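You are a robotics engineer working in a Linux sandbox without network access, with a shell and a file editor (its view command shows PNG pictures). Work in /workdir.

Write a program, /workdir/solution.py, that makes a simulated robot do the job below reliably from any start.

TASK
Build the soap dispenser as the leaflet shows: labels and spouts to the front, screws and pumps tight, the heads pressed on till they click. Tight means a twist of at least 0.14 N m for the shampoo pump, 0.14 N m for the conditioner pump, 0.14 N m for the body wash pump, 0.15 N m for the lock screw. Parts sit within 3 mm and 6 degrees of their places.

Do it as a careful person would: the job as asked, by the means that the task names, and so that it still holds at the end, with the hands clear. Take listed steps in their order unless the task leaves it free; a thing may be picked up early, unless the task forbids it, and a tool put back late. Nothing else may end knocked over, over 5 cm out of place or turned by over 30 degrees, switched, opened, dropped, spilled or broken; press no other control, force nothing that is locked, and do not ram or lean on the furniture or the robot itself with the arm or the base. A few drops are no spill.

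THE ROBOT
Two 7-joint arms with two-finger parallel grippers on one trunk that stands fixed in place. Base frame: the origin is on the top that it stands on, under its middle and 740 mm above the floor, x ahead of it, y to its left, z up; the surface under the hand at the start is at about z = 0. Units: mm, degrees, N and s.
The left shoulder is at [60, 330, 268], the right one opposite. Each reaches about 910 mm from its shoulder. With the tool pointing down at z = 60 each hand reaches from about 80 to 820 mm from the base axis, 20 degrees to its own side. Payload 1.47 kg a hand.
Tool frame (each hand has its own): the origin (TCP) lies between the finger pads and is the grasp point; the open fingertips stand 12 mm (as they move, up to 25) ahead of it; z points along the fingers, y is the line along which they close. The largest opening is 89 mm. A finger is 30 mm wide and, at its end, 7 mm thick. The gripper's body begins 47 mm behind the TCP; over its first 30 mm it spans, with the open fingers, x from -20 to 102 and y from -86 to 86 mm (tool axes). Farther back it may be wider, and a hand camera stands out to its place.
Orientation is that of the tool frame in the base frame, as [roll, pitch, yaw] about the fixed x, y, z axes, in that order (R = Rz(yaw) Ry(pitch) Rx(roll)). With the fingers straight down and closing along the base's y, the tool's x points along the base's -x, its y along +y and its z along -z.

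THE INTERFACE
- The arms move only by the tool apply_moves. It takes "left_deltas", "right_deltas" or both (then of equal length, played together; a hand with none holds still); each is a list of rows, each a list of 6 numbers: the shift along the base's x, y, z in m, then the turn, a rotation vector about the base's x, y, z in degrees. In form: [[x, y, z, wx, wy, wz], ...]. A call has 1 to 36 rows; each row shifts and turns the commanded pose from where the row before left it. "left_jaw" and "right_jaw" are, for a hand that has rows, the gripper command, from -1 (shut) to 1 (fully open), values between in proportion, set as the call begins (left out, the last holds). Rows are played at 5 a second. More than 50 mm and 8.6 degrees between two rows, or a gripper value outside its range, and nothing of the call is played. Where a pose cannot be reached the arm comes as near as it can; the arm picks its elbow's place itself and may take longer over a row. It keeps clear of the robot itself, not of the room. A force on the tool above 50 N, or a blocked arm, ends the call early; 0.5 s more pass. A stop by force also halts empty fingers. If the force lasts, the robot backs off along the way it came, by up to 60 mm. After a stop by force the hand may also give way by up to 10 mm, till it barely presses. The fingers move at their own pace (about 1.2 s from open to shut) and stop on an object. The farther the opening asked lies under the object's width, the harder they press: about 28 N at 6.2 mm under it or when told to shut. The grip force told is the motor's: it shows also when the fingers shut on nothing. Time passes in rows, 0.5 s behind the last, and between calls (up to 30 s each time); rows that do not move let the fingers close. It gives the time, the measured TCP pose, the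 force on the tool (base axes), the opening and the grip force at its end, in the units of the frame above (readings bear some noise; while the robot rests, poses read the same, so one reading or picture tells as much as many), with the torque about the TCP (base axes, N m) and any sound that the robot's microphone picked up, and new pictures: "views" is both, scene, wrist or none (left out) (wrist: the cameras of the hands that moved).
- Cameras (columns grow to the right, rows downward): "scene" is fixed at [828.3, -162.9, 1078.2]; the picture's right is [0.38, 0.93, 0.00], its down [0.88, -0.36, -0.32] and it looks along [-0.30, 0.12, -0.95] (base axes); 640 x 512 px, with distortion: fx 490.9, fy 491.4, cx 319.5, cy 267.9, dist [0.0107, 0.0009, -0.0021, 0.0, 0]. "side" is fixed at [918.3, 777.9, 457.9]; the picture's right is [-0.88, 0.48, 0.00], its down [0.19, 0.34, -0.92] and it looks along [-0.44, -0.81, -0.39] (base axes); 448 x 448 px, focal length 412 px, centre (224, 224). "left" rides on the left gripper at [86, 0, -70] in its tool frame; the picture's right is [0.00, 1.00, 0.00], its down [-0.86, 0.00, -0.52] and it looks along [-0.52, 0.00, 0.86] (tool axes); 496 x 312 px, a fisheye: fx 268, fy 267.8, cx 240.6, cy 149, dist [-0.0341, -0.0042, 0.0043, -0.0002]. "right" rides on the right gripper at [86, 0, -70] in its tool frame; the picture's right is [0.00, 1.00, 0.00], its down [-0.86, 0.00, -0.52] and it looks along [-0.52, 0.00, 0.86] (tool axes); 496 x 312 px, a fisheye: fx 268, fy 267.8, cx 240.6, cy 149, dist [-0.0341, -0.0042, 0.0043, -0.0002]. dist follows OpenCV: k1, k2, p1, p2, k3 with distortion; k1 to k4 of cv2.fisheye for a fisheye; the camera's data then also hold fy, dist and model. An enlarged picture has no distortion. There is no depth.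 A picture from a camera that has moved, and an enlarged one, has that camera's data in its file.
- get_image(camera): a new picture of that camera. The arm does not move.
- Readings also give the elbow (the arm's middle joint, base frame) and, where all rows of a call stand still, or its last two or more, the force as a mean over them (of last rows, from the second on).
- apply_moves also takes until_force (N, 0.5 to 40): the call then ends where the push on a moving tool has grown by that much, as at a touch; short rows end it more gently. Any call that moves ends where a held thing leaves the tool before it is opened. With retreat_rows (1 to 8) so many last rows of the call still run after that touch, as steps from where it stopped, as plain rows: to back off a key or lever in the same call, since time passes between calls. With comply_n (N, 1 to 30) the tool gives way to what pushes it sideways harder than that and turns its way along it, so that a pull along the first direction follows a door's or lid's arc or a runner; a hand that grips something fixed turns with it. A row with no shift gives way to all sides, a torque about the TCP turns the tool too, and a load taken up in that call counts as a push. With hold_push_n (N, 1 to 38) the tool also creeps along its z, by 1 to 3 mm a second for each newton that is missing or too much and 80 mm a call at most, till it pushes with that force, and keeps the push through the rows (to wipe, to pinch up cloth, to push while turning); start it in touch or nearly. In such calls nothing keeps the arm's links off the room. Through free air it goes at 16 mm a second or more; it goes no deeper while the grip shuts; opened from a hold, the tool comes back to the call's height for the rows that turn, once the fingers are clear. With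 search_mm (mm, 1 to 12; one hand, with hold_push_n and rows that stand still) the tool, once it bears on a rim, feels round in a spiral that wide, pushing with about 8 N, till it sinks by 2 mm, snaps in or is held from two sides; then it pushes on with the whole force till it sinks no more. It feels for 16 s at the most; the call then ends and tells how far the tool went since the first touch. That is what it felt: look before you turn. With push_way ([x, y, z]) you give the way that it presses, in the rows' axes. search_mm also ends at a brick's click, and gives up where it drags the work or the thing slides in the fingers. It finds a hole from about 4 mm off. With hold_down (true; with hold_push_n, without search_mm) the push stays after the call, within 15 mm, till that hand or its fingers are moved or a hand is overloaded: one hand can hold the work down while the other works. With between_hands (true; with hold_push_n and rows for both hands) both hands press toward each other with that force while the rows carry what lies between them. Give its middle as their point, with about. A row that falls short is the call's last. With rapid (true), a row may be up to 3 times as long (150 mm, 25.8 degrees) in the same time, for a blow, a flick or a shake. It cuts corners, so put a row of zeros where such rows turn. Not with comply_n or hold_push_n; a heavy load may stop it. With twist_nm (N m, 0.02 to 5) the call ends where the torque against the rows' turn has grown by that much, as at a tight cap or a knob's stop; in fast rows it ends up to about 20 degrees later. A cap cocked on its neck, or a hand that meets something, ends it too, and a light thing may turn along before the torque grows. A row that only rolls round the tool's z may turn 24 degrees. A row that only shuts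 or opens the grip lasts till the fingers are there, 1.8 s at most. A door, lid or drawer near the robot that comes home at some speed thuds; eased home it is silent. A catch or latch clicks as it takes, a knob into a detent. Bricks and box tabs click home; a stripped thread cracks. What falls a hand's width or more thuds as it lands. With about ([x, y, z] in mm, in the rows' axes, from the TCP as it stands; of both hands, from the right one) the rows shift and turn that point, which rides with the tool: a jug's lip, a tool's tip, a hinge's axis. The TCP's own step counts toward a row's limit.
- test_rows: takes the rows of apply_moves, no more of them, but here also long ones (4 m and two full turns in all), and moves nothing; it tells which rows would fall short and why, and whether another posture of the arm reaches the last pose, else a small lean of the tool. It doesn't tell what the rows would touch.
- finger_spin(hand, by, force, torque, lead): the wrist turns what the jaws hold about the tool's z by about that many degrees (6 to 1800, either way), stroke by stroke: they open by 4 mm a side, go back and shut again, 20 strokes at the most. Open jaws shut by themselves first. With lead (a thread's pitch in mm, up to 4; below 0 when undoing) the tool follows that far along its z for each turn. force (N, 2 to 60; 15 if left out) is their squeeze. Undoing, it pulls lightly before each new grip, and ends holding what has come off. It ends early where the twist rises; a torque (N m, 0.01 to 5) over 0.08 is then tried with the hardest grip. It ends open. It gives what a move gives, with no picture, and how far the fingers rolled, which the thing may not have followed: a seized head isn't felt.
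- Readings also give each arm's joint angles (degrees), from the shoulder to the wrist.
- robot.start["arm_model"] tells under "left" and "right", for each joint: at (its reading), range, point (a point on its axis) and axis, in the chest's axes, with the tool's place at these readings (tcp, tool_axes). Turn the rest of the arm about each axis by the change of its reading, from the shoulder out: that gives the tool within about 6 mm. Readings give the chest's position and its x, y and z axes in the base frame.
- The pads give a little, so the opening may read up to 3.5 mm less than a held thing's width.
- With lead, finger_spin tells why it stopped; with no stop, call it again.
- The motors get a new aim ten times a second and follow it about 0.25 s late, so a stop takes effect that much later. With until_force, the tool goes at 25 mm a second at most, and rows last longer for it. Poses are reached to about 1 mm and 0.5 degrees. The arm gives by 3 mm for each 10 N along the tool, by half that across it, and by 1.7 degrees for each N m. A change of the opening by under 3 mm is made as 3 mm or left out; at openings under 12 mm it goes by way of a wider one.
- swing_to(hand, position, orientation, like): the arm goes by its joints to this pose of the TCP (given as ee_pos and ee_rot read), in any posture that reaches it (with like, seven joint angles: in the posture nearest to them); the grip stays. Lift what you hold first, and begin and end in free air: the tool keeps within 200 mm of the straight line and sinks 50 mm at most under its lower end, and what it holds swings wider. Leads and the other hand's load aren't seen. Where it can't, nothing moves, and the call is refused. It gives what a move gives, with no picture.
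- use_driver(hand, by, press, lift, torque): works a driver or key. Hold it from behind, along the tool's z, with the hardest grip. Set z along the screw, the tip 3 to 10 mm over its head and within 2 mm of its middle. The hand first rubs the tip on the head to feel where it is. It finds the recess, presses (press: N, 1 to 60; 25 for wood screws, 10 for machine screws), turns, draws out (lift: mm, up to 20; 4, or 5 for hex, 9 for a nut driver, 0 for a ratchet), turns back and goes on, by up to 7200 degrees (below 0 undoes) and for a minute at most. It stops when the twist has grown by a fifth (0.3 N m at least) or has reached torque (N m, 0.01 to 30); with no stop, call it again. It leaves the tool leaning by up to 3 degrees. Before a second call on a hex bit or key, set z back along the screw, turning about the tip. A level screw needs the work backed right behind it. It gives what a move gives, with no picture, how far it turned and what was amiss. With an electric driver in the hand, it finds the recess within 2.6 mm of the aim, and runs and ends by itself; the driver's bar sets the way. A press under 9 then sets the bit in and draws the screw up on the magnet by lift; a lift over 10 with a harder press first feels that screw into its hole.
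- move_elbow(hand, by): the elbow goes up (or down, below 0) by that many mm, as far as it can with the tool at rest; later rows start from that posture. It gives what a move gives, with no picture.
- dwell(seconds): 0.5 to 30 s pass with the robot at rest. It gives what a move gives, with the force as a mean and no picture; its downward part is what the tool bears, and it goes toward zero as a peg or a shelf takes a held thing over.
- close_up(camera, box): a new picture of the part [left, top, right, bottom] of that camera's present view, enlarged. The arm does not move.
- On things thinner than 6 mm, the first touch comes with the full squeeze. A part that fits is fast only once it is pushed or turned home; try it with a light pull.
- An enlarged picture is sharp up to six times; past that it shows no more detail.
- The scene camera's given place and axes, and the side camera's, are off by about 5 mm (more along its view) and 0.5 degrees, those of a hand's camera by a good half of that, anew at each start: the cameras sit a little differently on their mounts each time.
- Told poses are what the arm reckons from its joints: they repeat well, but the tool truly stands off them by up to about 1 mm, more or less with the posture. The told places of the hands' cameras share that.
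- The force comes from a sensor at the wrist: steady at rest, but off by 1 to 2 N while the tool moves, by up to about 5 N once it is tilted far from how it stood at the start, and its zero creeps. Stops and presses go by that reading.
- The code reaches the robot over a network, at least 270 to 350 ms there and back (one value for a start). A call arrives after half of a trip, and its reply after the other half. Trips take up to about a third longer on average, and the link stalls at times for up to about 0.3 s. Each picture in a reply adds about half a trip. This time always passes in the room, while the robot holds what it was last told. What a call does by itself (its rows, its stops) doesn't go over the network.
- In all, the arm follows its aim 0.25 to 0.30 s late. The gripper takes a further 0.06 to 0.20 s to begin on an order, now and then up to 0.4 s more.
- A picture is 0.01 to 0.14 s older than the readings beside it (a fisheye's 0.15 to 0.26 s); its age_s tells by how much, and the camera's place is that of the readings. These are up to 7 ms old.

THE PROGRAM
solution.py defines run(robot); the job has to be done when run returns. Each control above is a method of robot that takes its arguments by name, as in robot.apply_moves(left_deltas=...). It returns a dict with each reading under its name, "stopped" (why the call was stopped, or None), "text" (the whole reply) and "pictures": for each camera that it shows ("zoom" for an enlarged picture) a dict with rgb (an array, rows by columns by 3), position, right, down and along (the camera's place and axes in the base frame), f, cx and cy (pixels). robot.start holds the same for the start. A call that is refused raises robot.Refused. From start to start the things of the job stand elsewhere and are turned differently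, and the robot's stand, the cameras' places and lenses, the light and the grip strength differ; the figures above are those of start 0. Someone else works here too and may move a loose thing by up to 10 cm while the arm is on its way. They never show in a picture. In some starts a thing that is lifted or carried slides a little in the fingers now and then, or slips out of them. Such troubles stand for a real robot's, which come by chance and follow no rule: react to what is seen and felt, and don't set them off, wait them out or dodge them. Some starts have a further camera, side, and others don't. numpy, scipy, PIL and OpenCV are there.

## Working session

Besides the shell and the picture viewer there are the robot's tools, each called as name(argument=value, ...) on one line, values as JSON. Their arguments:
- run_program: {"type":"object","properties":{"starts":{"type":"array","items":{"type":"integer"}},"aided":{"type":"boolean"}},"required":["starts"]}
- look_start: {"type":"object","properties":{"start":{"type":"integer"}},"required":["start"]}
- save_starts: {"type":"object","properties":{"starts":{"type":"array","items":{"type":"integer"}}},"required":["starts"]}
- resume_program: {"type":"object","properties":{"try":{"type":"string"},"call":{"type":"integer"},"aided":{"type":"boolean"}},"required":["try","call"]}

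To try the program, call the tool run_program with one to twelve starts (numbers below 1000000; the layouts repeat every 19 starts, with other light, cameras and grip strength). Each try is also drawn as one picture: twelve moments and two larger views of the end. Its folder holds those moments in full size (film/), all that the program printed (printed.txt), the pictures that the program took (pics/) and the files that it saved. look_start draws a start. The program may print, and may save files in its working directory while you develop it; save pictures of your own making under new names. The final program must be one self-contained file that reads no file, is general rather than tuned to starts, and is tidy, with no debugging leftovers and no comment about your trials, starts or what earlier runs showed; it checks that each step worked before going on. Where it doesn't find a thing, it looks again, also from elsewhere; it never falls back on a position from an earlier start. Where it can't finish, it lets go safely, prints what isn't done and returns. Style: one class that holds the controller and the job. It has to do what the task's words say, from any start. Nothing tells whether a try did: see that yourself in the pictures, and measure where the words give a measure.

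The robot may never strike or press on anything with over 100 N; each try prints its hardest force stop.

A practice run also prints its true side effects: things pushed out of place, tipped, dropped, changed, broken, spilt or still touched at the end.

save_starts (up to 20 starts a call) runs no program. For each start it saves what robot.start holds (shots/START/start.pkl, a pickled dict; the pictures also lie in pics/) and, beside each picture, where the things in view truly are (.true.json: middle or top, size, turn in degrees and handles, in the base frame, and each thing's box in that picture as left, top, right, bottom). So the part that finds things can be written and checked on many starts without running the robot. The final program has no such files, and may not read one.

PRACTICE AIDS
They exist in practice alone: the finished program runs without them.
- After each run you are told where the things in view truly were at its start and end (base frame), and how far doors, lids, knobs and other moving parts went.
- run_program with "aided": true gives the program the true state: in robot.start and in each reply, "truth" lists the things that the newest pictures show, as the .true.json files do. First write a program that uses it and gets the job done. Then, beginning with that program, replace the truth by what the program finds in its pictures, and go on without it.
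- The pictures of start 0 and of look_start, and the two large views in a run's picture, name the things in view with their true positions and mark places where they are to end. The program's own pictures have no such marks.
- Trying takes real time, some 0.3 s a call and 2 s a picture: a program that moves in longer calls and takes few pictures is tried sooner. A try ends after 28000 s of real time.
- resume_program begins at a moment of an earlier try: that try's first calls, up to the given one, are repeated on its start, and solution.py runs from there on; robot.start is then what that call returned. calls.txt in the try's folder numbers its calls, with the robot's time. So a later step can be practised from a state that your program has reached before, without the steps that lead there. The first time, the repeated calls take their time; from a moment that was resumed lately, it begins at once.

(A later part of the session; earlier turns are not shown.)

```bash
cd /workdir && wc -l src/*.py dev/*.py && cat build.sh mk.sh
```

```text
    81 src/a_geom.py
   379 src/b_vision.py
   216 src/c_parts.py
   166 src/d_search.py
  1123 src/e_robot.py
    16 dev/b1.py
    20 dev/b2.py
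    27 dev/b3.py
    28 dev/b4.py
    31 dev/b5.py
    35 dev/b6.py
    12 dev/b7.py
    15 dev/b8.py
     9 dev/c1.py
     9 dev/c2.py
    26 dev/col.py
    18 dev/e1.py
    21 dev/e2.py
     8 dev/e3.py
    18 dev/e4.py
    28 dev/ends.py
    25 dev/ends2.py
     9 dev/fitlib.py
    20 dev/fl.py
    11 dev/h1.py
    97 dev/harness.py
    16 dev/m1.py
    33 dev/m2.py
    37 dev/m3.py
    29 dev/m4.py
    20 dev/mc.py
    18 dev/meas.py
   114 dev/mock.py
    15 dev/moved.py
    10 dev/pk.py
    10 dev/r161.py
    18 dev/reach.py
    19 dev/s1.py
    12 dev/s2.py
    28 dev/s3.py
     5 dev/s4.py
    16 dev/s5.py
     7 dev/s6.py
    12 dev/sc1.py
    24 dev/scenes.py
    15 dev/sp.py
    11 dev/state.py
    12 dev/t1.py
    89 dev/t10.py
    68 dev/t11.py
    58 dev/t11b.py
    16 dev/t12.py
    18 dev/t2.py
    60 dev/t3.py
     8 dev/t4.py
    38 dev/t5.py
    38 dev/t6.py
    40 dev/t7.py
    13 dev/t8.py
    41 dev/t9.py
    10 dev/truth.py
    44 dev/vis.py
    81 dev/xlib.py
  3551 total
#!/bin/bash
# ./build.sh            final program;  ./build.sh dev/tN.py   with harness and test script
cd /workdir
if [ -z "$1" ]; then cat src/*.py > solution.py; else cat src/*.py dev/harness.py "$1" > solution.py; fi
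python3 -m py_compile solution.py && (python3 -m pyflakes solution.py 2>/dev/null | grep -v "imported but\|redefinition" | head; true)
#!/bin/bash
cd /workdir; export OMP_NUM_THREADS=1; (timeout 550 python3 dev/mock.py 0 2 3 6 8 9 10 11 12 13 > /tmp/o0 2>&1 & timeout 550 python3 dev/mock.py 1 4 5 7 14 15 16 17 18 > /tmp/o1 2>&1; wait); sort -n /tmp/o0 /tmp/o1 | cut -c1-260
```

```bash
cd /workdir && sed -n 1,420p src/e_robot.py
```

```text
# ---------------------------------------------------------------- the controller and the job

ATTEMPTS, ROUNDS = 3, 3  # tries of a step in a row, and how often it comes up
CRUISE = 140.0            # the hands cross the table above the tallest loose part
SURE, CLEAR = 0.45, 0.68  # the agreement at which a fit counts, and at which one view is enough
TIGHT, FIRM = 0.24, 0.18  # the twist that screws and pumps get, and the least that will do, N m
DRIFT = 0.3               # how far the tool swerves outward for each mm that the arm gives under a push
DOWN = [0, 0, -1]

# Heights in the stand's frame: a screw's tip and a pump's foot as they meet the thread, and tight.
SCREW_SET, SCREW_TIGHT = 109.5, 103.0
PUMP_SET, PUMP_TIGHT = 27.0, 18.5
SCREW_LEAD, PUMP_LEAD = 1.0, 3.0
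SOCKET, RECESS = 10.0, 4.0  # how deep a stem goes into its head, and the key into a screw
SWING = 76.0  # a stroke of the key: a sixth of a turn to drop in, and the rest to turn the screw

# Places to try round a seat, the likeliest first: a camera tells less along its view (x) than across.
PECKS = sorted(((i + j / 2, 0.87 * j, 0) for i, j in product(range(-5, 6), repeat=2)),
               key=lambda spot: math.hypot(spot[0] + 0.2, 1.6 * spot[1]))[:23]

# Grip: the part's pose in the tool's frame. It came from origin and goes to place: a pose in the
# frame of the target that it is mounted on or, with no target, a pose at which it is set aside.
Load = namedtuple("Load", "hand name grip width origin target place")

# The steps of one stage may be done in any order.
Step = namedtuple("Step", "stage what part action")


class Failed(Exception):
    """A step did not work."""


class Stuck(Failed):
    """A step did not work, though all things are where they are known to be."""


class Builder:
    def __init__(self, robot):
        self.robot = robot
        self.state = robot.start
        self.lenses = robot.start["pictures"]
        self.mounts = {camera: np.eye(4) for camera in ("scene", *SIDES)}
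        self.tools = {hand: self.reading(hand) for hand in SIDES}  # steadier than single readings
        self.tint = None
        self.places = {}   # the pose of every known thing that is not in a hand or on the stand
        self.mounted = {}  # the poses of the mounted parts in the stand's frame
        self.load = None
        self.clicked = False

    # ---- moving

    def call(self, control, **arguments):
        reply = getattr(self.robot, control)(**arguments)
        if "left_ee_pos" in reply:
            self.state = reply
        self.clicked |= bool(re.search("snap|click", str(reply.get("heard"))))
        return reply

    def reading(self, hand):
        pose = shift(*self.state[f"{hand}_ee_pos"])
        pose[:3, :3] = Rotation.from_euler("xyz", self.state[f"{hand}_ee_rot"], degrees=True).as_matrix()
        return pose

    def gap(self, hand):
        return self.state[f"{hand}_finger_gap"]

    def play(self, hand, rows, opening=None, pressing=False, **options):
        """Plays rows (mm and degrees) in as many calls as it takes; tells whether all were played.

        While the tool is pressing on something, its aim lies beyond where it stands.
        """
        aim = self.tools[hand]
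        for row in rows:
            aim = shift(*(aim[:3, 3] + row[:3])) @ turn(*row[3:]) @ shift(*-aim[:3, 3]) @ aim
        rows = (np.array(rows) / [1000, 1000, 1000, 1, 1, 1]).tolist()
        if opening is not None:
            options[f"{hand}_jaw"] = float(np.clip(opening / 44.5 - 1, -1, 1))
        for first in range(0, len(rows), 36):
            stopped = self.call("apply_moves", **{f"{hand}_deltas": rows[first:first + 36]}, **options)["stopped"]
            if stopped:
                break
        astray = stopped or not pressing and differ(aim, self.reading(hand), 1.8, 0.8)
        self.tools[hand] = self.reading(hand) if astray else aim
        if self.load and opening is None and not self.grips(self.load.hand, self.load.width):
            name, near = self.load.name, apart(self.held()[1], self.destination()) < 20
            self.places[name], self.load = self.destination() if near else self.load.origin, None
            raise Failed(f"the {name} slipped out of the fingers")
        return not stopped

    def grips(self, hand, width):
        return abs(self.gap(hand) - width) <= (2 if width < 8 else 4)

    def move(self, hand, *poses, step=40.0, rate=8.4, rest=2, **options):
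        """Goes through the poses in straight lines and rests."""
        rows, start = [], self.tools[hand]
        for pose in poses:
            way = pose[:3, 3] - start[:3, 3]
            twist = Rotation.from_matrix(pose[:3, :3] @ start[:3, :3].T).as_rotvec(degrees=True)
            count = max(1, math.ceil(max(np.linalg.norm(way) / step, np.linalg.norm(twist) / rate)))
            rows += [np.append(way, twist) / count] * count
            start = pose
        return self.play(hand, rows + [np.zeros(6)] * rest, **options)

    def reach(self, hand, *poses, **options):
        """Goes through free air to the last of the poses, and makes sure that it got there."""
        for way in (poses, poses[-1:]):
            if not self.move(hand, *way, **options):
                raise Failed(f"the {hand} hand was stopped: {self.state['stopped']}")
            if not differ(self.tools[hand], poses[-1], 1, 0.5):
                return
        raise Failed(f"the {hand} hand does not reach {poses[-1][:3, 3].round()}")

    def rise(self, hand, height, step=12.0, **options):
        return self.move(hand, shift(z=height) @ self.tools[hand], step=step, rest=0, **options)

    def lower(self, hand, goal, force=4.0, step=1.5, beyond=2.0):
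        """Goes down to a pose and a little farther, till it touches; gives how far above it that was."""
        self.move(hand, shift(z=-beyond) @ goal, step=step, rest=1, until_force=force)
        return self.reading(hand)[2, 3] - goal[2, 3]

    def peck(self, hand, goal, spot, lift):
        """Goes up a little and down again to a spot beside the goal; gives how far above it that touched."""
        aim, height = shift(*apply(turn(z=tool_yaw(goal)), spot)) @ goal, self.tools[hand][2, 3] + lift
        self.move(hand, shift(z=lift) @ self.tools[hand], shift(z=height - aim[2, 3]) @ aim, step=3, rest=1)
        return self.lower(hand, aim, 3, step=1.0)

    def force(self, hand):
        return np.array(self.state[f"{hand}_wrist_force"])

    def sinking(self, hand, depth):
        """The shift of the aim that pushes the tool straight down, though the arm gives."""
        return apply(turn(z=bearing(hand, self.tools[hand])), (-DRIFT * depth, 0, -depth))

    def press(self, hand, force):
        """Presses straight down from a touch, till there is a click or with this force, and lets up."""
        self.play(hand, np.zeros((3, 6)))
        start, idle = self.tools[hand], self.force(hand)
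        for _ in range(14):
            gone, push = (self.reading(hand) - start)[:3, 3], self.force(hand) - idle
            self.note("pressing", gone, push, self.clicked)
            if self.clicked or push[2] > force or gone[2] < -SOCKET - 3:
                break
            aside = (0.1 * push - 0.6 * gone) * [1, 1, 0]
            self.move(hand, shift(*aside + self.sinking(hand, 3)) @ self.tools[hand], step=1.1, pressing=True)
        self.move(hand, shift(z=gone[2]) @ start, step=3)

    def jaws(self, hand, opening):
        self.play(hand, np.zeros((3, 6)), opening)

    def travel(self, hand, goal, opening=None, stay_high=False):
        """Goes to a pose over everything in the way, with the other arm aside."""
        for other in SIDES:
            if other != hand:
                self.park(other)
        self.cross(hand, goal, opening, stay_high)

    def berth(self, hand):
        return shift(330, 540 * SIDES[hand], 330) @ downward(38 * SIDES[hand])

    def park(self, hand):
        """Takes a hand aside, and unwinds its arm if that has flipped over."""
        if differ(self.tools[hand], self.berth(hand), 30, 20):
            self.cross(hand, self.berth(hand), stay_high=True)
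        if np.abs(np.subtract(self.state[f"{hand}_joint angles"], POSTURE)).max() > 110:
            self.call("swing_to", hand=hand, position=self.state[f"{hand}_ee_pos"],
                      orientation=self.state[f"{hand}_ee_rot"], like=POSTURE)
            self.tools[hand] = self.reading(hand)

    def cross(self, hand, goal, opening=None, stay_high=False):
        """Goes up, over and down to a pose, turning the way that suits the wrist."""
        self.raise_elbow(hand)
        start = self.tools[hand]
        wound = SIDES[hand] * self.state[f"{hand}_joint angles"][6]
        wound += wrap(wrist_turn(hand, start) - wound)
        spin = wrist_turn(hand, goal) - wound + wrap(bearing(hand, goal) - bearing(hand, start))
        lean = Rotation.from_matrix(start[:3, :3].T @ (turn(z=-spin) @ goal)[:3, :3]).as_rotvec(degrees=True)
        count = max(1, math.ceil(max(apart(start, goal) / 39, (abs(spin) + np.linalg.norm(lean)) / 8.2)))
        poses = []
        for share in np.linspace(0, 1, count + 1):
            pose = turn(z=share * spin) @ start @ turn(*(share * lean))
            pose[:3, 3] = start[:3, 3] + share * (goal[:3, 3] - start[:3, 3])
            poses.append(pose)
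        needs = self.safe_heights(hand, poses, opening, CRUISE if apart(start, goal) > 90 else 0)
        for pose, need in zip(poses, np.minimum(np.maximum.accumulate(needs), np.maximum.accumulate(needs[::-1])[::-1])):
            pose[2, 3] = need
        self.reach(hand, *poses, *([] if stay_high else [goal]), step=48, opening=opening)

    def raise_elbow(self, hand):
        """Keeps the elbow over the arm's line, or the shoulder would wind itself up."""
        aside = apply(turn(z=-bearing(hand, self.tools[hand])), self.state[f"{hand}_elbow"] - shoulder(hand))[1]
        if abs(aside) > 85:
            self.call("move_elbow", hand=hand, by=100)
            self.tools[hand] = self.reading(hand)

    def safe_heights(self, hand, poses, opening, lowest):
        """For each pose the TCP's height at which the hand and its load pass over the things nearby."""
        local = [surface(gripper(round(gap))) for gap in (self.gap(hand), opening) if gap is not None]
        margin = 15
        if self.load and self.load.hand == hand:
            local, margin = [*local, apply(self.load.grip, surface(model_of(self.load.name)))], 30
        near, broad = (relief(self.obstacles(), by) for by in (25, 60))
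        heights = []
        for pose in poses:
            points = apply(pose, np.vstack(local))
            heights.append(pose[2, 3] + max(0, margin - headroom(near, points).min(), lowest - points[:, 2].min(),
                                            60 - headroom(broad, arm_line(hand, pose)).min()))
        return np.array(heights)

    # ---- what is where

    def pose_of(self, name):
        return self.places["stand"] @ self.mounted[name] if name in self.mounted else self.places[name]

    def world(self, *without):
        """The known things outside the hands as models and poses."""
        return [(model_of(name), self.pose_of(name)) for name in (*self.places, *self.mounted) if name not in without]

    def looks(self, name):
        """The model that a thing is fitted by, and what it stands for: the stand goes with its large parts."""
        parts = [part for part in self.mounted if name == "stand" and kind_of(part) in ("flask", "yoke")]
        model = model_of(name)
        for part in parts:
            x, y, z = self.mounted[part][:3, 3].round(1)
            model += tuple(solid._replace(x=solid.x + x, y=solid.y + y, low=solid.low + z, high=solid.high + z)
                           for solid in model_of(part))
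        return model, [name, *parts]

    def on_tray(self, point):
        return any((np.abs(apply(inv(self.places[tray]), point)[:2]) < (137, 132)).all()
                   for tray in TRAYS if tray in self.places)

    def obstacles(self, without=None):
        """The known things, and the room behind and beside the trays, which the hands leave alone."""
        things = [(grown(model, 3) if model is KEY else model, pose) for model, pose in self.world(without)]
        if all(tray in self.places for tray in TRAYS):
            (back, _), (right, left) = self.area(*TRAYS, margin=25)
            behind = tuple(Solid(28, left - right, 1, 0, 40 * k, 14 - 28 * k, (left + right) / 2) for k in range(1, 8))
            beside = tuple(Solid(500, 200, 1, 0, 120, 100, y) for y in (right - 105, left + 105))
            things.append((behind + beside, shift(back)))
        return things

    def area(self, *names, margin):
        """The bounds in x and in y of some things."""
        points = np.vstack([apply(self.pose_of(name), surface(model_of(name))) for name in names])
        return tuple(zip(points.min(0)[:2] - margin, points.max(0)[:2] + margin))

    def sunk(self, pose):
        """How deep a part at this pose stands in a holder."""
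        return max(0, -headroom(relief(self.world(), 0), pose[None, :3, 3])[0])

    def nearer_hand(self, pose):
        return "left" if pose[1, 3] > 0 else "right"

    # ---- seeing

    def look(self, camera, *things, margin):
        """A view that shows the things (models and poses) and a margin round them as large as it can."""
        points = np.vstack([apply(pose, surface(grown(model, margin))) for model, pose in things])
        lens = self.lenses[camera]
        told = self.tools[camera] @ CAMERA if camera in SIDES else camera_pose(lens)
        pixels = project(lens, points, told @ self.mounts[camera])
        size = np.array(lens["rgb"].shape[1::-1])
        low, high = np.clip(pixels.min(0), 0, size), np.clip(pixels.max(0), 0, size)
        if camera in SIDES and (high - low).max() > size[1]:
            picture = self.call("get_image", camera=camera)["pictures"][camera]
        else:
            half = np.maximum((high - low) / 2, size[0] / 12)
            middle = np.clip((low + high) / 2, half, size - half)
            box = [int(round(value)) for value in (*(middle - half), *(middle + half))]
            picture = self.call("close_up", camera=camera, box=box)["pictures"]["zoom"]
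            picture = shrunk(picture, np.linalg.norm(points.mean(0) - told[:3, 3]) / picture["f"] / 0.12)
        if camera not in SIDES:
            return make_view(picture, self.mounts[camera])
        self.tools[camera] = camera_pose(picture) @ inv(CAMERA)
        hand = grown(gripper(round(self.gap(camera)))[:-2], 1.2)
        return make_view(picture, self.mounts[camera], [(hand, self.tools[camera])])

    def look_from(self, hand, yaw, ahead, height, model, pose, margin):
        """A view of a thing from the side toward yaw, with the tool so far that way and so high."""
        points = apply(pose, surface(model))
        middle = (points.min(0) + points.max(0)) / 2
        arm = apply(flat(*middle, yaw), [ahead, 0, 0])[:2] - shoulder(hand)[:2]
        place = shoulder(hand)[:2] + arm * min(1, 655 / np.linalg.norm(arm))
        self.travel(hand, shift(*place, height) @ downward(yaw), stay_high=True)
        return self.look(hand, (model, pose), margin=margin)

    def overview(self):
        """The table as the scene camera sees it with both arms aside, in three enlarged views."""
        for hand in SIDES:
            self.park(hand)
        return [self.look("scene", ((Solid(420, 400, 1, 0, 100),), shift(510, y)), margin=0) for y in (-340, 0, 340)]

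    def scout(self, area):
        """An area of the table as the hand cameras see it from high above."""
        (back, front), (right, left) = area
        views = []
        for y in np.linspace(right + 90, left - 90, math.ceil((left - right) / 240)):
            pose = shift((back + front) / 2, y)
            views.append(self.look_from(self.nearer_hand(pose), 0, 90, 290, RIM, pose, 100))
        return views

    def find(self, views, name, part, area):
        """The best place for a thing in the views, and how well they bear it out."""
        model, fits = self.looks(name)[0], []
        if name in TRAYS:
            frames = [frame for each in search(views, part, area, self.tint, 3) for frame in turned(each, 90)]
        elif upright(part.posture):
            frames = search(views, part, area, self.tint, 7)
        else:
            frames = [each for each in search(views, part, area, self.tint, 25)
                      if any(in_sight(view, apply(each, [[0, 0, part.level]]), self.world(name))[0] for view in views)]
            frames = [frame for each in frames[:5] or [shift()] for frame in turned(each, 180)]
        frames = [flat(*frame[:2, 3], part.floor * self.on_tray(frame[:3, 3]), yaw_of(frame)) for frame in frames]
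        if name in self.places and upright(self.places[name]) == upright(part.posture):
            frames.append(self.places[name] @ inv(part.posture))
        for frame in frames:
            if name in FIXTURES:
                pose, score = fit(views, model, frame, (4, 4, 9, 0, 0, 1.5), step=2.0)
                pose = flat(*pose[:2, 3], 0, yaw_of(pose))
            elif upright(part.posture):
                pose, score = fit(views, model, frame, (4.5, 4.5, 0, 0, 0, 4 * bool(part.period)), step=1.5)
            else:
                pose, score = fit(views, model, frame @ part.posture, (6, 6, 0, 0, 6, 5), step=1.5, pivot=frame)
            if part.colour:
                score *= min(1, colour_share(views, part, pose, self.tint) / 0.3)
            fits.append((pose, score * self.vacant(name, pose)))
        self.note("find", name, fits)
        return best_of(fits)

    def vacant(self, name, pose):
        """Whether no other thing of its like is known to lie at this pose."""
        like = FIXTURES if name in FIXTURES else ("stand", *LONG_PARTS)
        return name not in like or all(apart(self.places[other], pose) > (150 if name in FIXTURES else 30)
                                       for other in like if other != name and other in self.places)

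    def locate(self, views, name):
        """Finds a thing in the views, first on the trays; tells whether it did."""
        searches = [] if name in FIXTURES else [(PARTS[name], self.area(*TRAYS, margin=0))]
        searches += [(parts[name], TABLE) for parts in (PARTS, FALLEN) if name in parts]
        pose, score = None, 0
        for part, area in searches:
            if score < CLEAR and (found := self.find(views, name, part, area))[1] > score + 0.04:
                pose, score = found
        if score > SURE:
            self.places[name] = pose
        return score > SURE

    def seek(self, views, name):
        """Finds a thing in the views or else with the hand cameras."""
        if not self.locate(views, name) and not self.locate(self.scout(((330, 690), (-540, 540))), name):
            raise Failed(f"the {name} is not to be found")

    def survey(self):
        """Finds everything but the screws, and how the cameras sit."""
        views = self.overview()
        for name in FIXTURES:
            self.seek(views, name)
        self.calibrate("scene", FIXTURES, [views], (9, 9, 9, 0, 0, 1))
        rough, self.tint = self.places["stand"], table_tint(views, self.places["stand"])
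        for hand in SIDES:
            stand = self.places["stand"]
            close = [self.look_from(hand, bearing(hand, stand) + spin, 40, height, STAND, stand, 10)
                     for spin, height in ((-115, 175), (-40, 215), (40, 165), (115, 190))]
            self.places["stand"] = fit(close, STAND, stand, (24, 24, 0, 0, 0, 3), step=3.0)[0]
            self.calibrate(hand, ["stand"], [[view] for view in close], (13, 13, 9, 0, 0, 3))
        correction = self.places["stand"] @ inv(rough)
        for view in views:
            view["pose"] = correction @ view["pose"]
        self.mounts["scene"] = inv(views[0]["told"]) @ views[0]["pose"]
        for name in TRAYS:
            self.places[name] = correction @ self.places[name]
        for name in PARTS:
            if name not in FIXTURES:
                self.seek(views, name)

    def calibrate(self, camera, names, groups, widest):
        """Finds how a camera sits from things on the table; each group of views is from one place."""
        for spans, step in ((widest, 2.0), ((4, 4, 4, 0, 0, 1), 1.0), ((2, 2, 2, 0, 0, 0.5), 1.0)):
            sightings = []
            for name in names:
                model, seen = model_of(name), []
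                for views in groups:
                    pose = fit(views, model, self.places[name], spans, step=step)[0]
                    view = max(views, key=lambda each: len(visible_edges(each, model, pose, 8.0)[0]))
                    seen.append((view, refine(views, model, pose, pose, (2, 2, 2, 1, 1, 1))))
                sightings.append((model, seen))
            self.mounts[camera], poses = calibrate(sightings)
            self.places.update(zip(names, poses))
            for view in sum(groups, []):
                view["pose"] = view["told"] @ self.mounts[camera]
        scores = [agreement(views, STAND, self.places["stand"]) for views in groups]
        self.note("calibrated", camera, self.mounts[camera], self.places["stand"], scores)
        if min(scores) < SURE:
            raise Failed(f"the {camera} camera does not show the stand where it was")

    def note(self, *arguments):
        pass

    def find_screws(self):
        """Finds the screws that are not yet mounted, standing or lying."""
        for name in SCREWS:
            self.places.pop(name, None)
        missing, found = [name for name in SCREWS if name not in self.mounted], []
        block, area = apply(self.places["pump tray"], [*BLOCK, 17]), self.area(*FIXTURES, margin=45)
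        from_above = partial(self.scout, self.area(*TRAYS, margin=0))
        for views, reach in ((self.overview, 70), (self.overview, 1000), (from_above, 70), (from_above, 1000)):
            spots = dark_spots(views(), area, block, reach, self.world(), self.tint)
            for spot in spots[(np.abs(apply(inv(self.places["stand"]), spots))[:, :2] > (112, 56)).any(1)][:5]:
                if all(apart(shift(*spot), pose @ shift(z=12)) > 15 for pose in found):
                    pose, score = self.inspect(spot)
                    if score > SURE:
                        found.append(pose)
                    self.places.update(zip(missing, sorted(found, key=lean_of)))
                    if len(found) == len(missing):
                        return
        raise Failed("a screw is not to be found")

    def inspect(self, spot):
```

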